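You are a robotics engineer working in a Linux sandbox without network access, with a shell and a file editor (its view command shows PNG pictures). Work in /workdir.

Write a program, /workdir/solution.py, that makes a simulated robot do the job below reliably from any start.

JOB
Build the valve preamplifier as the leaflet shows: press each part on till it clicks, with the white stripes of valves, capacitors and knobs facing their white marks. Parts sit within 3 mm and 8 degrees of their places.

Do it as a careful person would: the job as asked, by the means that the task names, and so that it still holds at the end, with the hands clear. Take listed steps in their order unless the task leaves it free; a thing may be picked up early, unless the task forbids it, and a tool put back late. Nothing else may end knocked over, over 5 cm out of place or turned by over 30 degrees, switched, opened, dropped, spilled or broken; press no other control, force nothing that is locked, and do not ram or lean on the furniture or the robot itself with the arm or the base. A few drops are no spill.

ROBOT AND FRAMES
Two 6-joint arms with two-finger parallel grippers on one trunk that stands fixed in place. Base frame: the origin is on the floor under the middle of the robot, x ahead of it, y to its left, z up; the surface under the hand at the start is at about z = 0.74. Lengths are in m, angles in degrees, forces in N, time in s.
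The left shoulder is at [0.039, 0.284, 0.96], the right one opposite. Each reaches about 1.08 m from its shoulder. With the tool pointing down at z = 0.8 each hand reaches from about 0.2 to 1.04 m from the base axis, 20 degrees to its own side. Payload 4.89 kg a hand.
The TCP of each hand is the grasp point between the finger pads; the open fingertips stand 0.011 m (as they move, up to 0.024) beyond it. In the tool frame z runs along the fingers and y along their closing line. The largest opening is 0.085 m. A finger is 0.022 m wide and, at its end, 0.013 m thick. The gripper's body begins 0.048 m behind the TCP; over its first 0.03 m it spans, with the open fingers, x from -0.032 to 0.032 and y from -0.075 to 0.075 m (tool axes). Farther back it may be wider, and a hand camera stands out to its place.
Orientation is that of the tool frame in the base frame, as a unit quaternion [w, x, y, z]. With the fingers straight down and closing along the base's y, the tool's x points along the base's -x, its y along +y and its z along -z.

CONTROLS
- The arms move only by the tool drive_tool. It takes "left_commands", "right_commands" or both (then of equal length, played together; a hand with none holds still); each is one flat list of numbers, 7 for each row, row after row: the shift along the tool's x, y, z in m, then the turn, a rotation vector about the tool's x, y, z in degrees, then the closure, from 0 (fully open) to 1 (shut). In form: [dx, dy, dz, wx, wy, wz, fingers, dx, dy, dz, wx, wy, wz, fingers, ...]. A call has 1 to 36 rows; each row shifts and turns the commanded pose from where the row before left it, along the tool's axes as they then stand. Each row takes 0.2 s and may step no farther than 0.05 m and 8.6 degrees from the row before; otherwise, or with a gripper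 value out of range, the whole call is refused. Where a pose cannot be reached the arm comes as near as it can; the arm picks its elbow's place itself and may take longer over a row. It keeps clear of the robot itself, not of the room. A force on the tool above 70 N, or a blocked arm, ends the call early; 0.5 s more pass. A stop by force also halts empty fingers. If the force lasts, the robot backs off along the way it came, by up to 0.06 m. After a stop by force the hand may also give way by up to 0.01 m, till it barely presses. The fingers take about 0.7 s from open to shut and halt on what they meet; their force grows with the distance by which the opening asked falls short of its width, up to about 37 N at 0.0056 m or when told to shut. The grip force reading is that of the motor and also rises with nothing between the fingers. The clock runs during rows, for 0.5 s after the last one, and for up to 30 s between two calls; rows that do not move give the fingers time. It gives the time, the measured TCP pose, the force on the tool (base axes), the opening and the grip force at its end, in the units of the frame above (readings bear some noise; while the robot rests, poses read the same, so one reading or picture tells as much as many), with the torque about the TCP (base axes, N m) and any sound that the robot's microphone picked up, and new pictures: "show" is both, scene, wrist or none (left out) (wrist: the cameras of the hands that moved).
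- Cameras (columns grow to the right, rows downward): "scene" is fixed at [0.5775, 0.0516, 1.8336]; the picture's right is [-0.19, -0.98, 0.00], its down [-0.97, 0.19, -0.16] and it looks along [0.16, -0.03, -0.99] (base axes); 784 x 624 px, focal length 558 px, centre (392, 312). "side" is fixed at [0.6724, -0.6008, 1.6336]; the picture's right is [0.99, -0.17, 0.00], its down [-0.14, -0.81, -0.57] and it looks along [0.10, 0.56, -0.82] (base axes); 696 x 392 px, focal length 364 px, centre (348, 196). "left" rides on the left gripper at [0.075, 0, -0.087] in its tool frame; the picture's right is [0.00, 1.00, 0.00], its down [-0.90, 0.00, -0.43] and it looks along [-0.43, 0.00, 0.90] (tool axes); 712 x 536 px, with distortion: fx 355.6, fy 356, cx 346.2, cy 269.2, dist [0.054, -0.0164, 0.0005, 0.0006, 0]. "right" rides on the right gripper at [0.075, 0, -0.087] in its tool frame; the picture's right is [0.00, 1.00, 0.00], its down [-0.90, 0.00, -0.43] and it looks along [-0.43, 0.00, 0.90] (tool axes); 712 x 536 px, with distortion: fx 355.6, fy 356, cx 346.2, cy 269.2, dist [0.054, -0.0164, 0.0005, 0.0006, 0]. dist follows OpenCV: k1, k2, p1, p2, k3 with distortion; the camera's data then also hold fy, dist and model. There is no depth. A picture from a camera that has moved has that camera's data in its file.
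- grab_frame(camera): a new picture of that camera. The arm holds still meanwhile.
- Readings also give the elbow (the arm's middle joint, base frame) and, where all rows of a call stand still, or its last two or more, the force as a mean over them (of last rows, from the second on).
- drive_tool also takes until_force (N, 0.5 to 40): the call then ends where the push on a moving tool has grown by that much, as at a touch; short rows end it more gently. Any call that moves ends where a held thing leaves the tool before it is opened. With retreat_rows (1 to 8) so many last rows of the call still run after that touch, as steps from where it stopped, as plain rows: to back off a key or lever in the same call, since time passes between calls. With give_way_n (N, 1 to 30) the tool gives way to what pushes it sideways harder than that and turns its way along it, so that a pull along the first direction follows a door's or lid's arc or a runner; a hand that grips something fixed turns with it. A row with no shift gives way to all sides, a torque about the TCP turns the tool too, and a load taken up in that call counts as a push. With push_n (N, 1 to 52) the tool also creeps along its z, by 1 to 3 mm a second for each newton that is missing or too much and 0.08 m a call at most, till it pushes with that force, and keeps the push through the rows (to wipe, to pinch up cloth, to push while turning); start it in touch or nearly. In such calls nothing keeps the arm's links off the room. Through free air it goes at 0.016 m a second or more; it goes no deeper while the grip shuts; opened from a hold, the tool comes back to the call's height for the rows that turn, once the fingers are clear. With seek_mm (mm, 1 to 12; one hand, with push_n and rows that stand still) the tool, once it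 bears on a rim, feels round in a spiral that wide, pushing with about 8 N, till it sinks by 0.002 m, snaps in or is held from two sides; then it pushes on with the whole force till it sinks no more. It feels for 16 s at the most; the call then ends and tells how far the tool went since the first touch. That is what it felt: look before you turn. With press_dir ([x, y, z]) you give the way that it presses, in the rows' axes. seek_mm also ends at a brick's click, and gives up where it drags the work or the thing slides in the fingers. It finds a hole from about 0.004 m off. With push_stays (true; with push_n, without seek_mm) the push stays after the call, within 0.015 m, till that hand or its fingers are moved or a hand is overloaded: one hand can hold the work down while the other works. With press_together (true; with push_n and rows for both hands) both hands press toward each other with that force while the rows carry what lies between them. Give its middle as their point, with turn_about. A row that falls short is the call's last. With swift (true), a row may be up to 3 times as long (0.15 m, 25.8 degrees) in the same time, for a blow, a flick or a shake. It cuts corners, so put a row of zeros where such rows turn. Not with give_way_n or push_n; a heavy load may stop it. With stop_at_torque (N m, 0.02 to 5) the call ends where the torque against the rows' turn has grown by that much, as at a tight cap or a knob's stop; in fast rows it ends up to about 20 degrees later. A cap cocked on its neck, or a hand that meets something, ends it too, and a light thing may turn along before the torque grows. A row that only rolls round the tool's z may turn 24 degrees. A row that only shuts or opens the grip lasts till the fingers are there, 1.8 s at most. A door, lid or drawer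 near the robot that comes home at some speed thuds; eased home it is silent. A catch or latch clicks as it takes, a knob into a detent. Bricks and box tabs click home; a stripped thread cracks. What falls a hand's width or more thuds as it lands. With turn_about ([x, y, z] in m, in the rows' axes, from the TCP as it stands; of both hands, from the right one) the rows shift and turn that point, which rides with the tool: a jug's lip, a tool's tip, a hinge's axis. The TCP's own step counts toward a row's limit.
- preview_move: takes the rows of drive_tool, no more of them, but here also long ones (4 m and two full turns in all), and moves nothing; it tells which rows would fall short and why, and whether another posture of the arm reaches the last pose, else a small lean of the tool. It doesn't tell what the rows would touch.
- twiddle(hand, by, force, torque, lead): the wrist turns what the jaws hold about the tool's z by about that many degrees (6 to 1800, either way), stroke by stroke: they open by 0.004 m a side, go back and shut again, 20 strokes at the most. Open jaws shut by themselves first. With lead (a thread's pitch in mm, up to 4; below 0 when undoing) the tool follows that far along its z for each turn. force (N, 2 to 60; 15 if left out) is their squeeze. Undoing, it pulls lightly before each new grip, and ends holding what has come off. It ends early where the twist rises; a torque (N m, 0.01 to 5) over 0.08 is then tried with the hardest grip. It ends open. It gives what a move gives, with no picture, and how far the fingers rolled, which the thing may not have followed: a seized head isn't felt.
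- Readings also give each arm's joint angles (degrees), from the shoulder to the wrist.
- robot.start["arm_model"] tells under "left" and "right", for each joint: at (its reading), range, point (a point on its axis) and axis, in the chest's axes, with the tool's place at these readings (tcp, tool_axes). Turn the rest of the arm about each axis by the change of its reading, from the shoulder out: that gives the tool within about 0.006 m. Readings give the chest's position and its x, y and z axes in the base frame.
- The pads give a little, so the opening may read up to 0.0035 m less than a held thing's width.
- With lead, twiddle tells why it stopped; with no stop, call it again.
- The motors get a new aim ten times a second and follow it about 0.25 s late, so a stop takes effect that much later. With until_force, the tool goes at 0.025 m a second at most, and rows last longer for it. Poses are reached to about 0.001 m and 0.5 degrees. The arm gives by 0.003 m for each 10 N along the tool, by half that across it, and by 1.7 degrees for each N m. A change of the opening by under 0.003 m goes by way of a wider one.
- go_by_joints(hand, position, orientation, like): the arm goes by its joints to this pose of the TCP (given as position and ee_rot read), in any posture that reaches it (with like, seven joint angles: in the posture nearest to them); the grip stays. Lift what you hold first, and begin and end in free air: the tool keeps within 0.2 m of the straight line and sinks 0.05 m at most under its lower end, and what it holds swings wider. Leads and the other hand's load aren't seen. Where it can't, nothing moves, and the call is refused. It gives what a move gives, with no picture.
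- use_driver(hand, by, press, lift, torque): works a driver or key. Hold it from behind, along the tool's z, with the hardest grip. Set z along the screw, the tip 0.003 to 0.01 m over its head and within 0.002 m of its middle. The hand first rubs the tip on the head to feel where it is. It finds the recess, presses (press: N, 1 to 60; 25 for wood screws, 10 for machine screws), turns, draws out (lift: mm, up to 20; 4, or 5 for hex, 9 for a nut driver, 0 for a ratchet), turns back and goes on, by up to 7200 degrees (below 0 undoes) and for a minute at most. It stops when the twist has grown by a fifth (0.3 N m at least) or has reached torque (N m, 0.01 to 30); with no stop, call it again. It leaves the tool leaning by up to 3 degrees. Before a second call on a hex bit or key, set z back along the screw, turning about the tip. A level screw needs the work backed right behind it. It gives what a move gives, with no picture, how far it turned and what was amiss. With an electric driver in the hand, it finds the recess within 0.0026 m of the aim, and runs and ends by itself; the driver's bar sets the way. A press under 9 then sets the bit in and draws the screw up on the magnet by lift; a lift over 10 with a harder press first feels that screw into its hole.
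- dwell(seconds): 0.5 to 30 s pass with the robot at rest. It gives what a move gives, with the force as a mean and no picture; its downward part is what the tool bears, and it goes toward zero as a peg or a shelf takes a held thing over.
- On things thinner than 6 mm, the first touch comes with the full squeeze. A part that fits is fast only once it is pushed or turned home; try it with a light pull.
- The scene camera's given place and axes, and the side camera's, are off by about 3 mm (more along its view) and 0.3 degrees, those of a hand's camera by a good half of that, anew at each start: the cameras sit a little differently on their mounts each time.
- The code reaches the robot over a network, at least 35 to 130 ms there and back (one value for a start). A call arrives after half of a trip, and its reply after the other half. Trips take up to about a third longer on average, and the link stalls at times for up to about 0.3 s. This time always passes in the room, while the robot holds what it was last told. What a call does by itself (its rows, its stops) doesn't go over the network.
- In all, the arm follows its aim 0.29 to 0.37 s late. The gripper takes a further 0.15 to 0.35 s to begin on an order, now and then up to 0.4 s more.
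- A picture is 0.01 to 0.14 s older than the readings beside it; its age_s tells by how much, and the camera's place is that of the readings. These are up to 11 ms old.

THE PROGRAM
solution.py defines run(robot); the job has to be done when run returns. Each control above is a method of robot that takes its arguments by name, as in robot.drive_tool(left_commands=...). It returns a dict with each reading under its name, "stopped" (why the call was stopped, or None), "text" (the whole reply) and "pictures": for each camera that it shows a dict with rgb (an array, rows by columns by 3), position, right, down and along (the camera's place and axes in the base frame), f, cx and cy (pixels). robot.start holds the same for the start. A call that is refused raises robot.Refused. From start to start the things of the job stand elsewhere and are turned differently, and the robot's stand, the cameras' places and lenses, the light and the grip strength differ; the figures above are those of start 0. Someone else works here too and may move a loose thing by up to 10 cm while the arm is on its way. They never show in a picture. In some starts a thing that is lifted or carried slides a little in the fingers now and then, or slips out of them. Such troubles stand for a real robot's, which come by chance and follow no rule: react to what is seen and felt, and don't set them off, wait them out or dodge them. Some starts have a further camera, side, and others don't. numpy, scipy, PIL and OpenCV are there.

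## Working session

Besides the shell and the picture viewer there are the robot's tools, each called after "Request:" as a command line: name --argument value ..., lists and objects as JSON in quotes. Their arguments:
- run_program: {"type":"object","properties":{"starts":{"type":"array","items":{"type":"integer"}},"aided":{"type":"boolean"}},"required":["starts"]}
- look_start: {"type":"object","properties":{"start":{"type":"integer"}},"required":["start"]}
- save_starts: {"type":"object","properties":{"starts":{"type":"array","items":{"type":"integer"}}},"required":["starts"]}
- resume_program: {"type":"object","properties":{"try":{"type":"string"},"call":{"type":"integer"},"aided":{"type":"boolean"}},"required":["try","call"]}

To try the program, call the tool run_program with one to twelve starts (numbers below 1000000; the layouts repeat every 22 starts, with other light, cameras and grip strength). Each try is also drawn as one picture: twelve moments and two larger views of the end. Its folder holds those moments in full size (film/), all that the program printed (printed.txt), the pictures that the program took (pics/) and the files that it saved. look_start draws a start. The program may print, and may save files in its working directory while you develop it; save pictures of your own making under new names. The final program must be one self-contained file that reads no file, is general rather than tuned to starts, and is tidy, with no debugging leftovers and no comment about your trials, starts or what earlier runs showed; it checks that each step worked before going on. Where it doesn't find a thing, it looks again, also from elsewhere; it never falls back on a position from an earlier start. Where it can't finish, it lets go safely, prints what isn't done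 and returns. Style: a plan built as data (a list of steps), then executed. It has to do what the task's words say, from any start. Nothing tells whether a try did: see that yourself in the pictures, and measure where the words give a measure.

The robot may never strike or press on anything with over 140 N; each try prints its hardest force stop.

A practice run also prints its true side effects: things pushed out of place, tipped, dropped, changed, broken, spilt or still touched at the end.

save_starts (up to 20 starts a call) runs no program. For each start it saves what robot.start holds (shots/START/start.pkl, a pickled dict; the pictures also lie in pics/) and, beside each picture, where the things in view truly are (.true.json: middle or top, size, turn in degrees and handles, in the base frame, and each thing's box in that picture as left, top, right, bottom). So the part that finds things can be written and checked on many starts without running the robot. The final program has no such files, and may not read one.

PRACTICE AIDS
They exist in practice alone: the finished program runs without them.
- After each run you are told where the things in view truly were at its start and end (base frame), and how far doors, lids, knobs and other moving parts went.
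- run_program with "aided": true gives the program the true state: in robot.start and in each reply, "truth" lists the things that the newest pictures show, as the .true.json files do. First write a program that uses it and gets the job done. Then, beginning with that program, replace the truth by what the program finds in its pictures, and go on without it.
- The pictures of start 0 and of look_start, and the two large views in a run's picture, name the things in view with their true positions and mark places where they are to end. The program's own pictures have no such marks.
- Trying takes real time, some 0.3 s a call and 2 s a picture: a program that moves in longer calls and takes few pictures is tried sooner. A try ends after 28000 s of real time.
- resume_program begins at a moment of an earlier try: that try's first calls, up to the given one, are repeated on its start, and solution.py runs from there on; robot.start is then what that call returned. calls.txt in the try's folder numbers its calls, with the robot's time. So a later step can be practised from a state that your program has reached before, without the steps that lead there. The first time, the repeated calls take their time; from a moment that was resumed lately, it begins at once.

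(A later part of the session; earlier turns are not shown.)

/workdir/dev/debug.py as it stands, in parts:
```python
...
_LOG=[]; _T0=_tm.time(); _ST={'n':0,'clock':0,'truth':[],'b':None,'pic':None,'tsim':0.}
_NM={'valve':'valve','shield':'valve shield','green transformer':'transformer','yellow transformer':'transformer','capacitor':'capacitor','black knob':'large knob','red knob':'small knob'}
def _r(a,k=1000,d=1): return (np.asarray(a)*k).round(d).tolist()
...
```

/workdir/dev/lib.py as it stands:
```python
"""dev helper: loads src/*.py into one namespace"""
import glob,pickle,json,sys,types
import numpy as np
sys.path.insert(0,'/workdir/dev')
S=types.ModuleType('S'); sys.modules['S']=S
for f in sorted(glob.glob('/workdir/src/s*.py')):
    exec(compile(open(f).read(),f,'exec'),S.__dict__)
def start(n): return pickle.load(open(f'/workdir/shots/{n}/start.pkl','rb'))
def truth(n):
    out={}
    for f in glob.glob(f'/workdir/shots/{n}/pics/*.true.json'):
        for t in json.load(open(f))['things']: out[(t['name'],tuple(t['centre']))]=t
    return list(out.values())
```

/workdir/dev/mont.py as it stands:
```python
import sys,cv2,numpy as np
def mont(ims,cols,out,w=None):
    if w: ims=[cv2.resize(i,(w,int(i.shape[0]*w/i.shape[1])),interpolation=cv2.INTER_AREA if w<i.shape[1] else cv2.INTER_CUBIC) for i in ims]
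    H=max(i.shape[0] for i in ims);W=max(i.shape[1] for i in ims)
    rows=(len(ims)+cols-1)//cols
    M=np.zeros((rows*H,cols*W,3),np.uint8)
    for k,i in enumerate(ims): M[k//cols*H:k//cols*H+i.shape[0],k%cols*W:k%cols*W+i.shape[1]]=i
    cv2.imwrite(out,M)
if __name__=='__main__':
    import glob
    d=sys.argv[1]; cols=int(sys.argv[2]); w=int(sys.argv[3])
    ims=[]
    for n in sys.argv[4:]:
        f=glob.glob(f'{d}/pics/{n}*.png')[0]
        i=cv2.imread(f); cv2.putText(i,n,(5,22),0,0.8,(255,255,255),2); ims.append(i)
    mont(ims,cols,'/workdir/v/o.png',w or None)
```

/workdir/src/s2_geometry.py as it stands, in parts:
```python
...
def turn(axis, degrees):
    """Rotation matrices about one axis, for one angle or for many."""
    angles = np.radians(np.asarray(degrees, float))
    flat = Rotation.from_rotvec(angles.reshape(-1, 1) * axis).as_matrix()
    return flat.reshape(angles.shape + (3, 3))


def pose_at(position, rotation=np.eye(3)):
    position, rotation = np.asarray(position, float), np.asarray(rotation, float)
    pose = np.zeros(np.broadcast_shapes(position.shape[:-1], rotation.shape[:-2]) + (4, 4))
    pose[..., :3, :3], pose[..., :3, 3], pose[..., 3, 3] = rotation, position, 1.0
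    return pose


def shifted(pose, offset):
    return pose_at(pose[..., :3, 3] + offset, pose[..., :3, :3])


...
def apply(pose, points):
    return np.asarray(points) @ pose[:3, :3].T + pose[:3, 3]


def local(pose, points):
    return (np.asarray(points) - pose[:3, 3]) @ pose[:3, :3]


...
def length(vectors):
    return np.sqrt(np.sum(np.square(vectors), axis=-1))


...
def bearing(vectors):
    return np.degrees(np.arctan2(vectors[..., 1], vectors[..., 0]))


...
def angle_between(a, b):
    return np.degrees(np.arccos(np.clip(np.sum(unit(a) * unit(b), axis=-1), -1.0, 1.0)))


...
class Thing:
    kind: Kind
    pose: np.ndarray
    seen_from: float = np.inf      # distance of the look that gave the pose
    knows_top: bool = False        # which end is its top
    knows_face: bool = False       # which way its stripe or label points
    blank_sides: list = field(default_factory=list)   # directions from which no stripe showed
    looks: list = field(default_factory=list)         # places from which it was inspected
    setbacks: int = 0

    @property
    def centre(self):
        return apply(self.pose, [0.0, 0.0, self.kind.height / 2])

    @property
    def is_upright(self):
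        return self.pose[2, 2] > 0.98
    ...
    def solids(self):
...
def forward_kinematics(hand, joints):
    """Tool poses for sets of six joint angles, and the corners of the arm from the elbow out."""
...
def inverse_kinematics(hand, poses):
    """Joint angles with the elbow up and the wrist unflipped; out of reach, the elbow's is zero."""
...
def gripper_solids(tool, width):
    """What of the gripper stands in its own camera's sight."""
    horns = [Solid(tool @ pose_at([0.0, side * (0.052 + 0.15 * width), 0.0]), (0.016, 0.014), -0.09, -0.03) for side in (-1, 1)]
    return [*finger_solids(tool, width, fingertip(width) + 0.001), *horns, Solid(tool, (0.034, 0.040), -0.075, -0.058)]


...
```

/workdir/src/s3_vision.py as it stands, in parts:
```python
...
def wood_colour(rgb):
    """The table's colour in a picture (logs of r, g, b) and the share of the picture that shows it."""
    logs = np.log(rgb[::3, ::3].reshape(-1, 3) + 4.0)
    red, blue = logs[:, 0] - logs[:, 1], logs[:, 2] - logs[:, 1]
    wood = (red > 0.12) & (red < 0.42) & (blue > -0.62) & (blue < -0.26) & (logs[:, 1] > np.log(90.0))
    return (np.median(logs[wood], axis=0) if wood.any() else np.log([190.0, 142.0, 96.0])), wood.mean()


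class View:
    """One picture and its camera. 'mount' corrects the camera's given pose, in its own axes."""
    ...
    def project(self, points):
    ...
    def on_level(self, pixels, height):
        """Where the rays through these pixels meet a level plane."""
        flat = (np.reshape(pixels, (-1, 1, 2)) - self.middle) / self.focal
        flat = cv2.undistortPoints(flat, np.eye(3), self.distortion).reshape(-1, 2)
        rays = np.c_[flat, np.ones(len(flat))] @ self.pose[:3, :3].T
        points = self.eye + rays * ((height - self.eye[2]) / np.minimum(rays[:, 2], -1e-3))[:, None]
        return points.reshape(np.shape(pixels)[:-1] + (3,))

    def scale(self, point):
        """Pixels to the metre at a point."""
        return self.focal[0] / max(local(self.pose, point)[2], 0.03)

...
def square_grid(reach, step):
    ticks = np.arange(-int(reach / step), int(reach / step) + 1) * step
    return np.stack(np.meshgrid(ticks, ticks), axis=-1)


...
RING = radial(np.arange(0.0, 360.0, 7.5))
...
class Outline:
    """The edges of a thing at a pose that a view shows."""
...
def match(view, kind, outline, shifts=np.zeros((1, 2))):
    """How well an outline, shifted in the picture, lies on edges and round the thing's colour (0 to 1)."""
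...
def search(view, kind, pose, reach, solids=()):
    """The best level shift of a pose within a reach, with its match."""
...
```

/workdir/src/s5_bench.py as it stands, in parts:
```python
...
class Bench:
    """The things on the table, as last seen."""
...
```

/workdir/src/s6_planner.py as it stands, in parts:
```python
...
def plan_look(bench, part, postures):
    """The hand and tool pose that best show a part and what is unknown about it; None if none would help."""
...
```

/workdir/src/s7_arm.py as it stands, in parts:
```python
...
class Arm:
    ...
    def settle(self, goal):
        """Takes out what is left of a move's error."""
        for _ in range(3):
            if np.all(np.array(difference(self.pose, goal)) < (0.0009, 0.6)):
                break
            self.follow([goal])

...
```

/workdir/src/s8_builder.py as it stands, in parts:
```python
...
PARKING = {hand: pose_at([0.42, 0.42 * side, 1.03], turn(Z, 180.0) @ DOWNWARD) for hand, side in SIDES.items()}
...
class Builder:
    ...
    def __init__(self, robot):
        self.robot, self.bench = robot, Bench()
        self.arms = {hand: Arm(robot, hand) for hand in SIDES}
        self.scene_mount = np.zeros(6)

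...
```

```bash
cd /workdir; grep -v -e '^$' runs/008_start0/printed.txt | head -150 | cut -c1-190
```

```text
  3     5   seen 14 missing []
  9    26 calib right [-1.7, 0.5, -1.0, 0.6, 2.1, -0.3] [0.8086, -0.0524] -90.29
 16    47 calib left [0.1, 0.9, 0.7, 5.8, 2.2, -0.4] [0.8095, -0.0524] -90.3
 28    74   seen -valve[0.615, 0.234, 0.786]
 40   107 prepared; unknown: [('valve[0.988, 0.012, 0.786]', np.float64(0.25), True, False)] real 132
 40   107 valve V2: valve[0.666, 0.082, 0.782]L right tilt 15 h 50 w 30 seat cost 0.5
 42   116   seen +valve[0.626, 0.23, 0.786]
Setback: the right arm was stopped on its way
 50   139 valve V2: valve[0.657, 0.082, 0.782]L right tilt 15 h 50 w 30 seat cost 0.5
 59   163    inhand 0.61 [-4.8, -0.0, 3.1] 4.4 w 0.0279 err[-6.0, -4.0, -4.0] yaw-9 tilt12/11
 62   169    inhand 0.55 [-4.9, -0.0, 3.5] 8.4 w 0.0279 err[-5.0, 6.0, -4.0] yaw-7 tilt0/9
 62   169    chassis [-1.3, 0.0] -0.00 n 37
 67   179     r   the force on the tool changed by as much as was asked  F [-0.1, -0.5, 1.5] w 0.0279
 68   196     r push   F [0.5, 0.4, 5.6] w 0.0279  [-0.0007, 0.0019, -0.0034]
 69   213     r push   F [-9.1, -2.1, 10.4] w 0.0279  [0.001, -0.0001, -0.0019]
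Setback: valve V2 did not click
 75   227     r   the force on the tool changed by as much as was asked  F [0.4, 0.0, 0.6] w 0.0279
 75   227    release [-0.4, 0.2, -0.3] F [0.4, 0.0, 0.6]
 78   235     r   thud F [-1.0, 0.2, 0.6] w 0.039
 79   235   seen -valve[0.656, 0.082, 0.782]L
 79   235 valve V2: valve[0.625, 0.23, 0.786] left tilt 30 h 29 w 30 to [0.68, 0.38, 0.751] cost 3.9
 81   252 valve V2: valve[0.629, 0.237, 0.786] left tilt 30 h 29 w 30 to [0.68, 0.38, 0.751] cost 3.9
 87   265    inhand 0.61 [0.7, -0.0, -1.2] -0.0 w 0.0297 err[-0.0, -1.0, -0.0] yaw166 tilt0/0
 90   273    inhand 0.60 [1.7, 0.0, -2.4] -0.2 w 0.0297 err[-0.0, 1.0, 1.0] yaw168 tilt0/1
 93   281     l   the force on the tool changed by as much as was asked  F [0.0, -0.2, 0.8] w 0.0297
 93   281    release [0.0, 0.1, 1.1] F [0.0, -0.2, 0.8]
 99   294 valve V2: valve[0.68, 0.38, 0.786] left tilt 15 h 50 w 30 seat cost 0.7
105   308    inhand 0.72 [0.2, -0.0, -0.8] -1.4 w 0.0281 err[0.0, -0.0, 1.0] yaw-0 tilt0/0
108   317    inhand 0.81 [-2.4, 0.0, -1.6] -0.2 w 0.0281 err[-0.0, 0.0, 0.0] yaw0 tilt0/0
108   317    chassis [0.8, -0.3] 0.02 n 33
112   325     l   the force on the tool changed by as much as was asked  F [-0.6, 0.4, 1.2] w 0.0281
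113   330     l push  it sank and bears again, or is held from two sides snap F [-0.9, 0.0, 1.9] w 0.0281  [-0.0014, 0.0012, -0.011]
113   330    release [-1.0, 1.0, -0.5] F [-0.9, 0.0, 1.9]
115   333 valve V1: valve[0.989, 0.022, 0.786] left tilt 30 h 29 w 30 to [0.68, 0.38, 0.751] cost 4.1
122   349    inhand 0.62 [-0.1, -0.0, -0.0] 0.1 w 0.0295 err[1.0, -1.0, -1.0] yaw-7 tilt0/1
125   358    inhand 0.56 [-4.3, 0.0, 3.9] 1.5 w 0.0295 err[-1.0, 0.0, -0.0] yaw-7 tilt0/1
128   366     l   the force on the tool changed by as much as was asked  F [0.4, 0.6, 0.8] w 0.0295
128   366    release [0.0, -0.1, 1.1] F [0.4, 0.6, 0.8]
137   392 valve V1: valve[0.68, 0.38, 0.786] left tilt 15 h 50 w 30 seat cost 0.4
144   412    inhand 0.68 [0.0, 0.0, -1.6] -0.1 w 0.0282 err[2.0, -0.0, -1.0] yaw1 tilt0/0
147   418    inhand 0.77 [-1.5, -0.0, -0.0] 2.1 w 0.0282 err[2.0, -1.0, 0.0] yaw1 tilt0/0
147   418    chassis [0.4, -0.1] -0.02 n 36
151   426     l   the force on the tool changed by as much as was asked  F [4.6, -0.3, -0.6] w 0.0282
152   430     l push  it sank and bears again, or is held from two sides snap F [0.9, 0.6, 1.3] w 0.0282  [0.0015, -0.0002, -0.0057]
152   430    release [1.2, -0.0, -0.1] F [0.9, 0.6, 1.3]
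Setback: no valve is in sight
Setback: no valve is in sight
Setback: no valve is in sight
Setback: no valve is in sight
Setback: no valve is in sight
302  1095 shield V2: shield[0.791, -0.284, 0.774] right tilt 15 h 62 w 44 seat cost 0.1
309  1112    inhand 0.98 [-0.9, 0.0, -0.4] 0.7 w 0.0437 err[-0.0, -0.0, -0.0] yaw134 tilt0/0
312  1117    inhand 0.93 [-0.4, -0.0, -1.2] 0.9 w 0.0437 err[-1.0, -1.0, -0.0] yaw133 tilt0/0
312  1117    chassis [-0.9, -0.3] 0.05 n 29
316  1126     r   the force on the tool changed by as much as was asked snap F [1.8, 3.5, -1.4] w 0.0437
316  1126    release [-0.1, 0.6, -0.9] F [1.8, 3.5, -1.4]
318  1129 shield V1: shield[0.823, -0.423, 0.774] right tilt 15 h 62 w 44 seat cost 0.2
326  1146    inhand 0.97 [-0.5, -0.0, -0.3] 0.8 w 0.0439 err[0.0, -0.0, -0.0] yaw13 tilt0/0
328  1150     r   the held thing left the tool thud F [0.9, -2.2, -0.6] w 0.0002
Setback: the right arm was stopped on its way
331  1156   seen +shield[0.823, -0.405, 0.774]
333  1174 shield V1: shield[0.959, -0.13, 0.774] right tilt 15 h 62 w 44 seat cost 0.2
340  1189    inhand 0.96 [-0.8, -0.0, -0.2] 0.9 w 0.044 err[-0.0, -1.0, -0.0] yaw61 tilt0/0
343  1194    inhand 0.66 [-1.4, -0.0, 1.7] 5.9 w 0.044 err[-1.0, 0.0, 13.0] yaw61 tilt0/1
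343  1194    chassis [-0.0, -0.2] -0.13 n 21
345  1200     r   the force on the tool changed by as much as was asked  F [0.0, -0.7, -0.2] w 0.044
Setback: something is in the way of shield V1
351  1213     r   the force on the tool changed by as much as was asked  F [0.2, 0.1, 1.5] w 0.044
Setback: the shield does not come to rest
356  1223     r   the force on the tool changed by as much as was asked  F [0.7, -0.2, 0.6] w 0.044
Setback: the shield does not come to rest
362  1234     r   the force on the tool changed by as much as was asked  F [-0.2, 0.1, 0.8] w 0.044
Setback: the shield does not come to rest
368  1245     r   the force on the tool changed by as much as was asked  F [-0.4, -0.1, 1.4] w 0.044
Setback: the shield does not come to rest
368  1245 transformer INPUT: green transformer[0.823, 0.392, 0.78] left tilt 15 h 44 w 37 seat cost 0.3
375  1266    inhand 0.86 [-1.3, -0.0, 0.4] -1.0 w 0.038 err[0.0, -0.0, -1.0] yaw180 tilt0/1
378  1274    inhand 0.91 [-0.5, 0.0, -0.5] -1.2 w 0.038 err[0.0, 0.0, -0.0] yaw180 tilt0/1
378  1274    chassis [1.1, 0.9] 0.13 n 22
381  1281     l   the force on the tool changed by as much as was asked  F [-1.4, 1.7, -2.5] w 0.038
382  1284     l push  it sank and bears again, or is held from two sides snap F [-0.7, 0.2, 1.8] w 0.038  [0.0, 0.0, -0.0083]
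382  1284    release [-0.7, 0.2, -0.4] F [-0.7, 0.2, 1.8]
384  1288 transformer OUTPUT: yellow transformer[1.019, 0.272, 0.78] left tilt 45 h 42 w 45 seat cost 0.6
392  1304    inhand 0.87 [-0.4, -0.0, -0.5] -2.6 w 0.046 err[2.0, -1.0, 1.0] yaw1 tilt0/0
395  1310    inhand 0.76 [-0.4, 0.0, -0.0] -1.7 w 0.046 err[2.0, -0.0, 0.0] yaw1 tilt0/0
395  1310    chassis [0.0, 0.0] 0.00 n 4
399  1318     l   the force on the tool changed by as much as was asked  F [-0.6, -0.5, -2.2] w 0.046
400  1322     l push  it sank and bears again, or is held from two sides snap F [-0.2, 0.7, 1.2] w 0.046  [-0.0002, 0.0002, -0.0065]
400  1322    release [0.5, 0.1, -0.7] F [-0.2, 0.7, 1.2]
402  1325 left capacitor: capacitor[0.772, 0.253, 0.777] left tilt 0 h 35 w 26 seat cost 0.0
409  1340    inhand 0.69 [-4.0, -0.0, 5.1] 0.6 w 0.0264 err[1.0, 0.0, -1.0] yaw2 tilt0/0
412  1345    inhand 0.72 [1.7, -0.0, -2.3] -5.0 w 0.0264 err[1.0, -1.0, 1.0] yaw2 tilt0/0
412  1345    chassis [-0.1, -0.6] -0.05 n 49
416  1354     l   the force on the tool changed by as much as was asked  F [1.0, -0.1, -3.7] w 0.0264
417  1357     l push  it sank and bears again, or is held from two sides snap F [1.4, 0.4, 1.5] w 0.0264  [0.0002, 0.0003, -0.0084]
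417  1357    release [0.6, 0.6, -0.4] F [1.4, 0.4, 1.5]
419  1361 right capacitor: capacitor[0.807, 0.341, 0.753]L left tilt 60 h 34 w 26 seat cost 2.8
425  1375    inhand 0.94 [-1.2, -0.0, 1.7] -0.2 w 0.0269 err[1.0, 1.0, 0.0] yaw-90 tilt90/90
428  1382    inhand 0.97 [-2.5, -0.0, 4.7] -1.8 w 0.0269 err[0.0, -1.0, 1.0] yaw132 tilt0/0
428  1382    chassis [-2.7, -0.4] 1.05 n 6
432  1390     l   the force on the tool changed by as much as was asked  F [0.0, -0.6, 1.3] w 0.0269
433  1407     l push   F [2.9, -0.9, 8.0] w 0.0269  [-0.0022, -0.0055, -0.0001]
434  1424     l push   F [-3.6, -0.5, 7.5] w 0.0269  [0.0047, 0.0064, 0.0002]
Setback: right capacitor did not click
439  1438     l   the force on the tool changed by as much as was asked  F [0.7, 0.6, 0.8] w 0.0269
439  1438    release [-0.1, 0.0, 1.5] F [0.7, 0.6, 0.8]
447  1458     r   the force on the tool changed by as much as was asked  F [0.2, -1.2, 1.7] w 0.044
Setback: the shield does not come to rest
453  1469     r   the force on the tool changed by as much as was asked  F [-0.3, -0.6, 1.8] w 0.0437
Setback: the shield does not come to rest
460  1481     r   the force on the tool changed by as much as was asked  F [-0.6, -0.3, 0.5] w 0.0437
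Setback: the shield does not come to rest
466  1492     r   the force on the tool changed by as much as was asked  F [-0.6, 0.1, 1.4] w 0.0437
Setback: the shield does not come to rest
472  1503     r   the force on the tool changed by as much as was asked  F [-0.1, -0.8, 1.5] w 0.0432
Setback: the shield does not come to rest
472  1503 knob BASS: red knob[0.7, -0.358, 0.75] right tilt 0 h 32 w 26 seat cost 0.6
474  1514   seen -red knob[0.7, -0.358, 0.75] +shield[0.711, -0.352, 0.774]
474  1514 knob BASS: red knob[0.687, 0.01, 0.75] right tilt 0 h 32 w 26 seat cost 0.8
477  1527   seen -red knob[0.687, 0.01, 0.75]
479  1534   seen -shield[0.711, -0.352, 0.774] +red knob[0.702, -0.359, 0.75] +red knob[0.684, 0.01, 0.75]
480  1549     r   thud, thud F [-0.2, 0.0, 1.1] w 0.0851
483  1554 knob BASS: red knob[0.7, -0.358, 0.75] right tilt 0 h 32 w 26 seat cost 0.6
489  1573    inhand 0.96 [-1.1, 0.0, 1.1] -0.9 w 0.0261 err[-0.0, 0.0, -1.0] yaw2 tilt0/0
492  1581    inhand 0.95 [-1.6, 0.0, 2.7] -1.0 w 0.0256 err[0.0, -0.0, -1.0] yaw4 tilt0/0
492  1581    chassis [1.9, 1.1] -1.05 n 41
495  1589     r   the force on the tool changed by as much as was asked  F [-0.2, 0.4, 0.4] w 0.0256
496  1593     r push  it sank and bears again, or is held from two sides snap F [-0.3, 0.8, 2.4] w 0.0256  [0.0, 0.0004, -0.0008]
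496  1593    release [-0.1, 0.6, -1.1] F [-0.3, 0.8, 2.4]
498  1596 knob TREBLE: red knob[0.687, 0.011, 0.75] right tilt 0 h 32 w 26 seat cost 0.6
504  1610    inhand 0.77 [-4.4, 0.0, 4.4] 1.8 w 0.0262 err[-0.0, 0.0, -1.0] yaw0 tilt0/0
507  1618    inhand 0.95 [-2.0, -0.0, 1.2] 5.1 w 0.0262 err[-0.0, -0.0, 0.0] yaw-0 tilt0/0
507  1618    chassis [-0.1, -0.4] 0.04 n 42
511  1627     r   the force on the tool changed by as much as was asked  F [-0.4, 0.3, -0.3] w 0.0262
512  1629     r push  it sank and bears again, or is held from two sides snap F [0.0, 0.5, 2.5] w 0.0262  [-0.0002, 0.0001, -0.0105]
512  1629    release [-0.5, 0.9, -0.8] F [0.0, 0.5, 2.5]
516  1636 knob GAIN: black knob[0.642, -0.174, 0.75] left tilt 0 h 32 w 34 seat cost 0.6
524  1657    inhand 0.64 [-1.7, -0.0, 0.7] 3.3 w 0.0335 err[1.0, -0.0, -1.0] yaw0 tilt0/0
527  1666    inhand 0.70 [-2.2, -0.0, -0.8] -9.5 w 0.0335 err[-1.0, 1.0, -1.0] yaw-0 tilt0/1
527  1666    chassis [1.3, -0.0] -0.04 n 30
530  1674     l   the force on the tool changed by as much as was asked  F [0.1, -1.2, 0.2] w 0.0335
531  1679     l push  it sank and bears again, or is held from two sides snap F [0.3, -0.3, 2.1] w 0.0335  [-0.0026, 0.0008, -0.0128]
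531  1679    release [-2.1, 1.2, -0.8] F [0.3, -0.3, 2.1]
533  1682 knob LEVEL: black knob[0.958, -0.233, 0.75] right tilt 15 h 31 w 34 seat cost 0.8
541  1701    inhand 0.67 [-0.4, 0.0, 0.9] -0.0 w 0.0338 err[-0.0, -1.0, -1.0] yaw1 tilt0/0
544  1708    inhand 0.80 [-0.3, 0.0, 1.6] -0.7 w 0.0338 err[1.0, 1.0, -0.0] yaw2 tilt0/1
544  1708    chassis [-1.4, 0.2] 0.05 n 10
547  1716     r   the force on the tool changed by as much as was asked  F [0.3, 0.3, 0.9] w 0.0338
548  1720     r push  it sank and bears again, or is held from two sides snap F [-0.1, -0.4, 1.5] w 0.0338  [0.0004, 0.0002, -0.0009]
548  1720    release [-0.2, 1.5, -0.8] F [-0.1, -0.4, 1.5]
```

```bash
cd /workdir; ls runs/008_start0/pics | grep png | sed -n '1,14p' | tr '\n' ' '; ls runs/008_start0/pics | grep -c png; ls runs/008_start0; sed -n 40,52p runs/008_start0/calls.txt
cat > dev/rp.py <<'E'
"""replay helpers: entries of a run's log with their pictures"""
from lib import *
import cv2,time,os
from mont import mont
KIND={k.name:k for k in (*S.KINDS,S.CHASSIS,S.BOARD,S.LEAFLET)}
NM={'valve':'valve','shield':'valve shield','green transformer':'transformer','yellow transformer':'transformer','capacitor':'capacitor','black knob':'large knob','red knob':'small knob'}
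def rundir(r): return glob.glob('/workdir/runs/%03d_*'%r)[0]
def load(r):
    d=rundir(r); L=pickle.load(open(d+'/log.pkl','rb'))
    fs=[f for f in sorted(glob.glob(d+'/pics/*.png')) if not os.path.basename(f).startswith('000_')]
    js={}
    for f in fs: js.setdefault((f.split('_')[-1][:-4],tuple(json.load(open(f[:-4]+'.json'))['position'])),[]).append(f)
    for e in L:
        q=js.get((e['camera'],tuple(e['meta']['position']))); e['file']=q.pop(0) if q else None; e['run']=r
    return {e['n']:e for e in L}
def thing(d):
    if not d: return None
    t=S.Thing(KIND[d['kind']],d['pose'].copy())
    for k in ('seen_from','knows_top','knows_face','setbacks'): setattr(t,k,d[k])
    t.blank_sides=list(d['blank_sides']); t.looks=list(d['looks']); return t
def bench(e):
    d=e['bench']; b=S.Bench(); b.table=d['table']
    for k in ('chassis','board','leaflet','held'): setattr(b,k,thing(d[k]))
    b.loose=[thing(t) for t in d['loose']]; b.done=[s for n in d['done'] for s in S.PLAN if s.name==n]; return b
def view(e,L=None):
    p=dict(e['meta'],rgb=cv2.imread(e['file'])[...,::-1]); a=e['arm']
    if not a: return S.View(p,e['scene_mount'])
    m=a['mount']
    if m is None: m=next((x['arm']['mount'] for x in (L or {}).values() if x['camera']==e['camera'] and x['arm']['mount'] is not None),np.zeros(6))
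    w,sh=S.wood_colour(p['rgb']); v=S.View(p,m,w if sh>.1 or a['wood'] is None else a['wood']); v.screens=S.gripper_solids(a['pose'],a['width']); return v
def tthing(t,k):
    R=S.turn(S.Z,t['yaw']+(90 if 'knob' in k.name else -90))
    if t['tilt']>20: R=R@S.turn(S.Y,t['tilt'])@S.turn(S.Z,90)
    return S.Thing(k,S.pose_at(np.array(t['centre'])-R[:,2]*(k.height-k.pins)/2,R),.2,True,True)
def crop(v,c,half=.06,size=240,outlines=(),text=None):
    """enlarged crop round a world point, with outlines [(kind,pose,colour)]"""
    px=v.project(np.array(c)); h=half*v.scale(np.array(c)); k=size/(2*h)
    M=np.array([[k,0,size/2-k*px[0]],[0,k,size/2-k*px[1]]]); im=cv2.warpAffine(v.rgb[...,::-1].astype(np.uint8),M,(size,size),flags=cv2.INTER_CUBIC)
    for kind,pose,col in outlines:
        for p in S.Outline(v,kind,pose).pixels@M[:,:2].T+M[:,2]: cv2.circle(im,(int(round(p[0])),int(round(p[1]))),1 if size>300 else 0,col,-1)
    if text: cv2.putText(im,text,(3,13),0,.42,(0,0,0),3); cv2.putText(im,text,(3,13),0,.42,(255,255,255),1)
    return im
def sheet(ims,cols,out='/workdir/v/o.png'):
    ims=ims+[np.zeros_like(ims[0])]*(-len(ims)%cols); cv2.imwrite(out,np.vstack([np.hstack(ims[i:i+cols]) for i in range(0,len(ims),cols)]))
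E
cd dev; python3 - <<'E'
from rp import *
L=load(8); ns=sorted(L); ims=[]
for i,n in enumerate(ns[:-1]):
    e=L[n]
    if e['camera']=='scene' or n>146 or e['arm']['load'] is not None: continue
    v=view(e,L); nb=bench(L[ns[i+1]])
    for t in e['truth']:
        if t['name']=='valve' and t['centre'][2]<.79 and S.length(v.eye-t['centre'])<.33:
            th=tthing(t,S.VALVE)
            if S.Outline(v,S.VALVE,th.pose).share<.6: continue
            est=min((p for p in nb.loose if p.kind is S.VALVE),key=lambda p:S.length(p.centre-th.centre),default=None)
            ims.append(crop(v,th.centre,.05,260,[(S.VALVE,th.pose,(0,255,0))]+([(S.VALVE,est.pose,(255,0,255))] if est else []),'%d %.2f'%(n,S.settle(v,S.VALVE,th.pose,())[0])))
print(len(ims)); sheet(ims[:24],6)
E
```

```text
000_left.png 000_right.png 000_scene.png 000_side.png 004_scene.png 007_right.png 009_right.png 012_right.png 016_left.png 019_left.png 022_left.png 025_left.png 027_left.png 030_left.png 164
calls.txt
film
film.png
log.pkl
pics
printed.txt
solution.py
40 107.0 s grab_frame
41 115.5 s drive_tool
42 115.6 s grab_frame
43 120.8 s drive_tool
44 121.8 s drive_tool
45 126.8 s drive_tool
46 127.0 s grab_frame
47 134.0 s drive_tool
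48 134.1 s grab_frame
49 138.7 s drive_tool
50 138.8 s grab_frame
51 149.0 s drive_tool
52 153.2 s drive_tool
27
```

View /workdir/v/o.png

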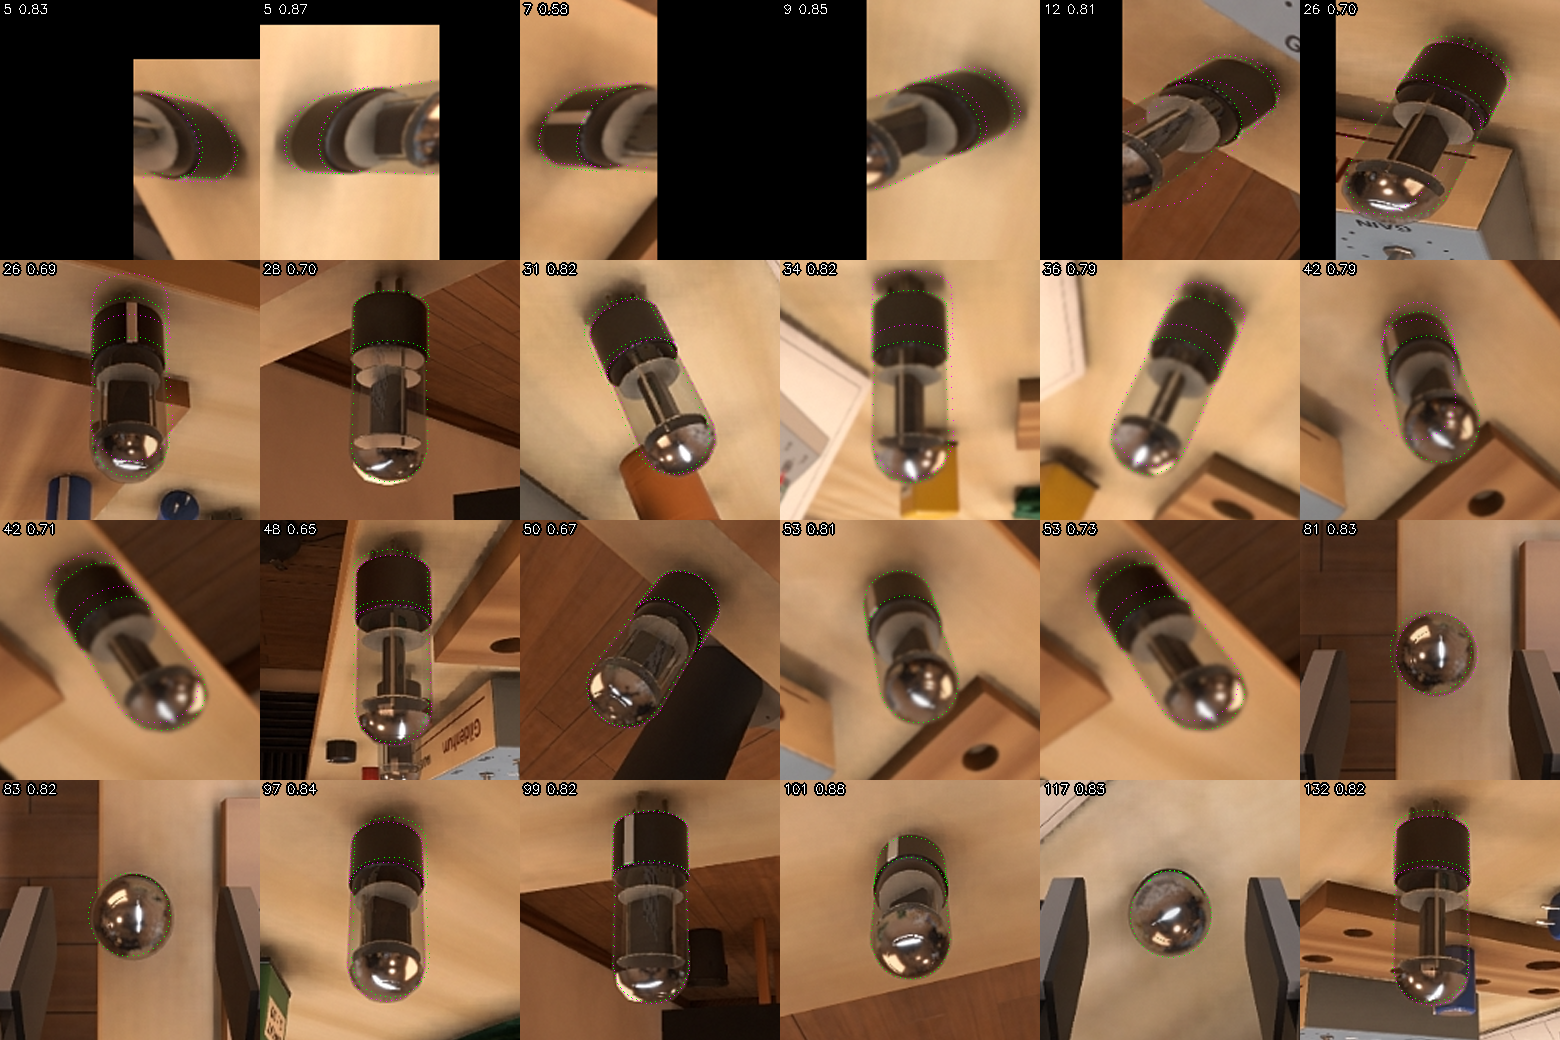

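```bash
cd /workdir/dev; cat > t_loc.py <<'E'
from rp import *
def cases(r,maxd=.36):
    L=load(r); seen=set()
    for n,e in L.items():
        if e['camera']=='scene' or not e['truth']: continue
        key=tuple(np.round(e['meta']['position'],2))
        if key in seen: continue
        seen.add(key)
        v=view(e,L); b=bench(e)
        if e['arm']['load'] is not None: v.screens+=S.Thing(b.held.kind,e['arm']['pose']@e['arm']['load']).solids()
        parts=[]
        for t in e['truth']:
            ks=[k for k in S.KINDS if NM[k.name]==t['name']]
            if not ks or t['centre'][2]>.79 or t['centre'][2]<.7: continue
            if len(ks)>1: ks=[min((p for p in b.loose if p.kind in ks),key=lambda p:S.length(p.centre-t['centre']),default=S.Thing(ks[0],np.eye(4))).kind]
            th=tthing(t,ks[0])
            if b.held and S.length(th.centre-e['arm']['pose'][:3,3])<.04: continue
            if t['tilt']<3:
                z=[.74+th.kind.pins,.756]; th.pose[2,3]=min(z,key=lambda a:abs(a-th.pose[2,3])) if th.kind is not S.CAPACITOR else .756
            elif abs(t['tilt']-90)<3 and th.kind.is_round and th.centre[2]<.765: th.pose[2,3]=.74+th.kind.half[0]
            parts.append(th)
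        b.loose=parts
        for th in parts:
            if S.length(th.centre-v.eye)<maxd:
                so=b.solids(th,b.board); sh=S.Outline(v,th.kind,th.pose,so).share
                if sh>.55: yield n,v,b,th,so,sh
if __name__=='__main__':
    res={}; rng=np.random.default_rng(0)
    for n,v,b,th,so,sh in cases(8):
        p0=S.shifted(th.pose,np.r_[rng.normal(0,.004,2).clip(-.008,.008),0]); k=th.kind
        o=S.Outline(v,k,p0,so); mid=S.Thing(k,p0).centre; sft=S.square_grid(.014*v.scale(mid),1.).reshape(-1,2); sc=S.match(v,k,o,sft); i=sc.argmax()
        p1=S.shifted(p0,v.on_level(v.project(mid)+sft[i],mid[2])-mid); s1,p1=S.settle(v,k,p1,so)
        s2,p2=S.settle(v,k,S.search(v,k,p0,.014,so)[1],so); s3,p3=S.settle(v,k,th.pose,so)
        el=90-S.angle_between(v.eye-th.centre,S.Z); E=[1000*S.length(S.Thing(k,p).centre-th.centre) for p in (p1,p2,p3)]
        res.setdefault(k.name,[]).append(E)
        if max(E)>3: print(n,k.name,'el %.0f d %.2f sh %.2f'%(el,S.length(v.eye-th.centre),sh),np.round(E,1),np.round([s1,s2,s3],2))
    for k,E in res.items(): print(k,len(E),np.median(E,0).round(1),np.percentile(E,90,0).round(1))
E
python3 t_loc.py
```

```text
5 valve el 51 d 0.27 sh 0.64 [3.9 4.  2.1] [0.89 0.84 0.82]
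7 valve el 48 d 0.28 sh 0.67 [3.4 4.5 1.5] [0.6  0.63 0.58]
7 valve el 36 d 0.36 sh 0.65 [3.4 9.9 2.3] [0.87 0.89 0.88]
9 valve el 46 d 0.29 sh 0.75 [3.4 3.4 1.5] [0.89 0.89 0.85]
12 black knob el 44 d 0.35 sh 1.00 [3.2 3.2 3.2] [0.99 0.99 0.99]
16 shield el 42 d 0.33 sh 0.89 [3.  3.  2.8] [0.99 0.99 0.99]
24 green transformer el 38 d 0.24 sh 0.59 [3.4 3.4 1.5] [0.97 0.96 1.  ]
26 valve el 30 d 0.24 sh 1.00 [3.8 3.8 3.8] [0.81 0.81 0.81]
26 valve el 35 d 0.21 sh 1.00 [12.9 12.8  2.8] [0.72 0.72 0.69]
34 valve el 18 d 0.21 sh 1.00 [26.3 23.5  0.8] [0.55 0.61 0.82]
36 valve el 28 d 0.26 sh 1.00 [10.5 10.5  0.3] [0.82 0.82 0.79]
42 valve el 34 d 0.29 sh 1.00 [12.5 12.6  0.4] [0.71 0.71 0.7 ]
48 valve el 21 d 0.20 sh 1.00 [20.4 24.6  3.2] [0.54 0.47 0.65]
48 capacitor el 18 d 0.26 sh 1.00 [4.4 4.4 4.4] [0.98 0.98 0.98]
53 valve el 35 d 0.29 sh 1.00 [9.5 8.3 0.7] [0.74 0.74 0.73]
59 valve el 15 d 0.25 sh 0.73 [29.5 26.   1.8] [0.39 0.54 0.69]
83 green transformer el 42 d 0.32 sh 0.73 [3.6 3.6 0.9] [0.97 0.97 0.92]
97 capacitor el 30 d 0.31 sh 0.95 [3.4 3.4 3.4] [0.95 0.95 0.95]
99 green transformer el 40 d 0.12 sh 0.60 [16.1 14.3  1. ] [0.31 0.28 0.69]
132 valve el 20 d 0.21 sh 1.00 [19.7  3.8  3.7] [0.64 0.82 0.82]
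132 capacitor el 19 d 0.32 sh 0.95 [7.3 7.4 5.8] [0.95 0.95 0.93]
137 valve el 19 d 0.21 sh 1.00 [22.  25.   0.5] [0.6  0.53 0.79]
140 capacitor el 39 d 0.30 sh 0.89 [3.4 3.2 3.3] [0.91 0.92 0.91]
176 shield el 68 d 0.29 sh 0.84 [3. 3. 1.] [0.89 0.89 0.91]Traceback (most recent call last):
  File "/workdir/dev/t_loc.py", line 29, in <module>
    for n,v,b,th,so,sh in cases(8):
                          ~~~~~^^^
  File "/workdir/dev/t_loc.py", line 10, in cases
    if e['arm']['load'] is not None: v.screens+=S.Thing(b.held.kind,e['arm']['pose']@e['arm']['load']).solids()
                                                        ^^^^^^^^^^^
AttributeError: 'NoneType' object has no attribute 'kind'
```

```bash
cd /workdir/dev; python3 - <<'E'
from rp import *
L=load(8); ims=[]
for n in (87,90,105,108,122,125,309,312,340,343,375,378,392,395,409,412,425,428,489,492,504,507,524,527):
    e=L[n]; v=view(e,L); k=KIND[e['bench']['held']['kind']]; p=e['arm']['pose']@e['arm']['load']
    ims.append(crop(v,S.Thing(k,p).centre*.5+.5*e['arm']['pose'][:3,3],.04,260,[(k,p,(0,255,0))],'%d'%n))
sheet(ims,6)
E
```

```text
(no output)
```

View /workdir/v/o.png

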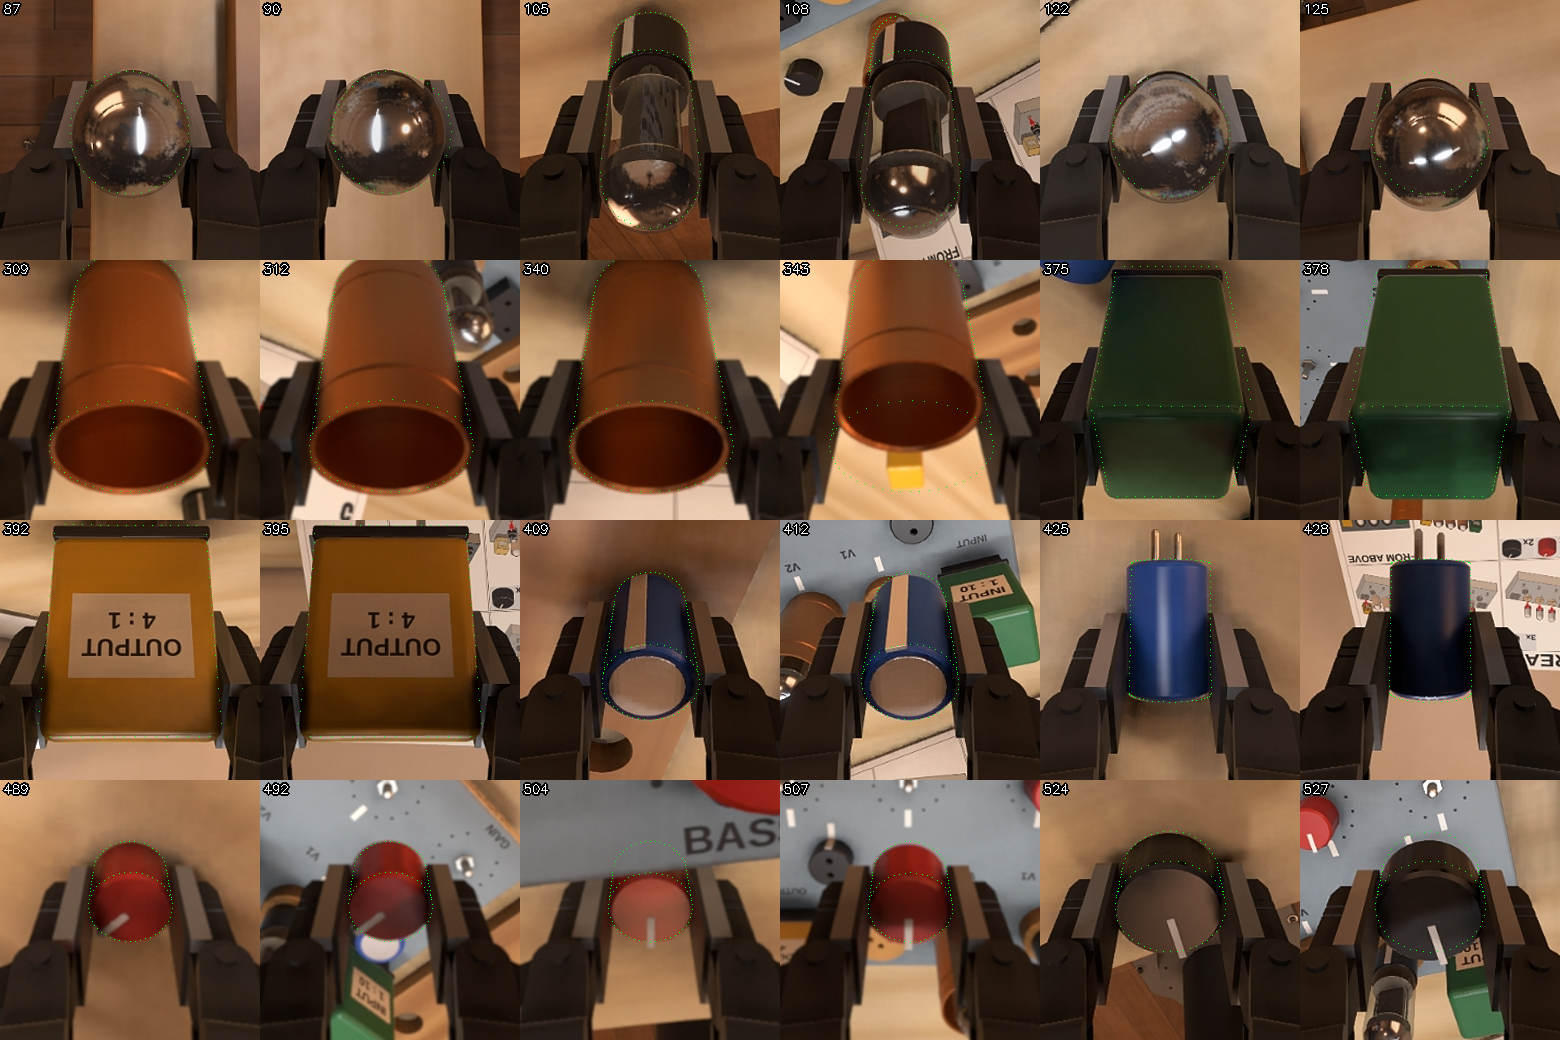

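```bash
cd /workdir/dev; python3 - <<'E'
from rp import *
L=load(8); ns=sorted(L)
e=L[46]; b=bench(e); part=[p for p in b.loose if p.kind is S.VALVE and p.looks and p.centre[1]>.2][0]; print(part.looks); part.looks=[]
a=L[42]['arm']['pose']
h,tool,eye=S.plan_look(b,part,{'left':(S.inverse_kinematics('left',S.PARKING['left']),False),'right':(S.inverse_kinematics('right',a),True)})
print(h,tool.round(2),eye,S.inverse_kinematics(h,tool).round(),S.forward_kinematics(h,S.inverse_kinematics(h,tool))[1].round(2))
ims=[]
for kind,c in ((S.CAPACITOR,(.801,.341)),(S.INPUT,(.822,.392))):
  for i,n in enumerate(ns[:-1]):
    e=L[n]
    if e['camera']=='scene' or 140<n<368 or n>422: continue
    v=view(e,L); nb=bench(L[ns[i+1]])
    est=min((p for p in nb.loose if p.kind is kind),key=lambda p:S.length(p.centre[:2]-c),default=None)
    if est and S.length(est.centre[:2]-c)<.02 and S.length(v.eye-est.centre)<.3 and S.Outline(v,kind,est.pose).share>.55:
        im=crop(v,est.centre,.045,260,[(kind,est.pose,(255,0,255))],'%d %s %s %.0f'%(n,est.knows_top,est.knows_face,S.angle_between(est.pose[:3,0],S.Z))); ims.append(im)
print(len(ims)); sheet(ims[:18],6)
E
```

```text
[array([0.47478915, 0.35726931, 0.85605873])]
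right [[-0.54  0.64  0.54  0.56]
 [ 0.45  0.77 -0.45  0.28]
 [-0.71  0.   -0.71  0.85]
 [ 0.    0.    0.    1.  ]] [0.47478915 0.35726931 0.85605873] [ 57.  70.  31.  94. 135. 100.] [[ 0.28 -0.09  1.1 ]
 [ 0.49  0.24  1.03]
 [ 0.38  0.31  1.03]
 [ 0.43  0.39  1.02]]
13
```

View /workdir/v/o.png

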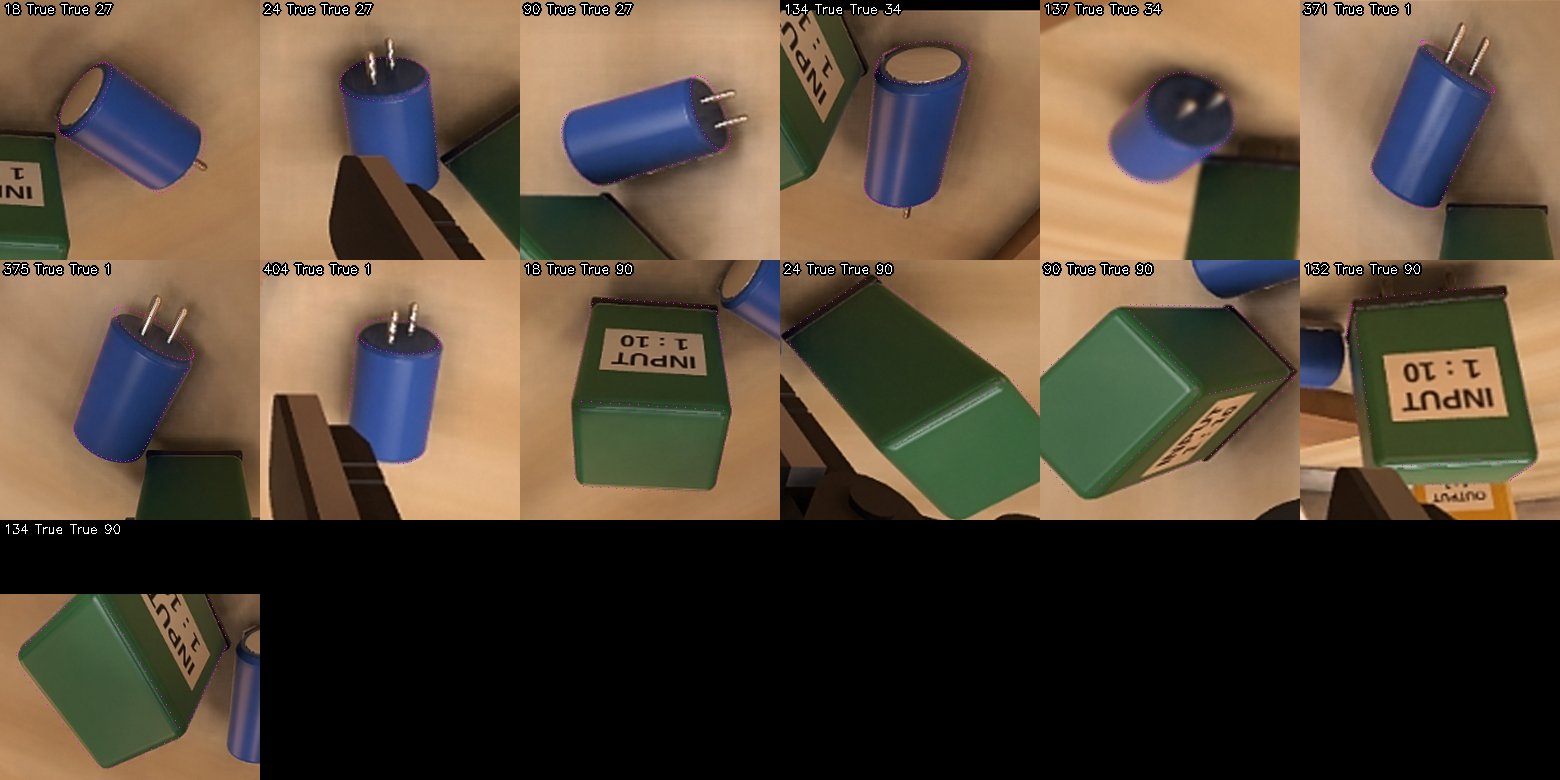

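```bash
cd /workdir/dev; python3 - <<'E'
from rp import *
L=load(8); ims=[]
def rings(v,pose,c,half,size,rs):
    im=crop(v,c,half,size); px=v.project(c); k=size/(2*half*v.scale(c))
    for r,z in rs:
        for p in (v.project(S.apply(pose,S.RING[::2]*r+z*S.Z))-px)*k+size/2: cv2.circle(im,(int(round(p[0])),int(round(p[1]))),1,(0,255,0),-1)
    return im
for n in (99,101,97,105):
    e=L[n]; v=view(e,L); t=min([t for t in e['truth'] if t['name']=='valve'],key=lambda t:S.length(v.eye-t['centre'])); th=tthing(t,S.VALVE); th.pose[2,3]=.751
    p=S.settle(v,S.VALVE,th.pose,())[1] if n!=105 else e['arm']['pose']@e['arm']['load']
    ims.append(rings(v,p,S.Thing(S.VALVE,p).centre,.04,390,[(.015,.021),(.012,.029),(.012,.055)]))
k=0
for n,e in L.items():
    if e['camera']=='scene' or 140<n<400 or n>410: continue
    t=[t for t in e['truth'] if t['name']=='capacitor' and t['tilt']<5]
    if not t: continue
    v=view(e,L); th=tthing(t[0],S.CAPACITOR); th.pose[2,3]=.756
    if S.length(v.eye-th.centre)<.3 and S.Outline(v,S.CAPACITOR,th.pose).share>.9 and k<8:
        k+=1; ims.append(crop(v,th.centre+.012*S.Z,.028,390,[],'%d %.0f'%(n,S.bearing(S.local(th.pose,v.eye)))))
sheet(ims,4)
E
```

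```text
(no output)
```

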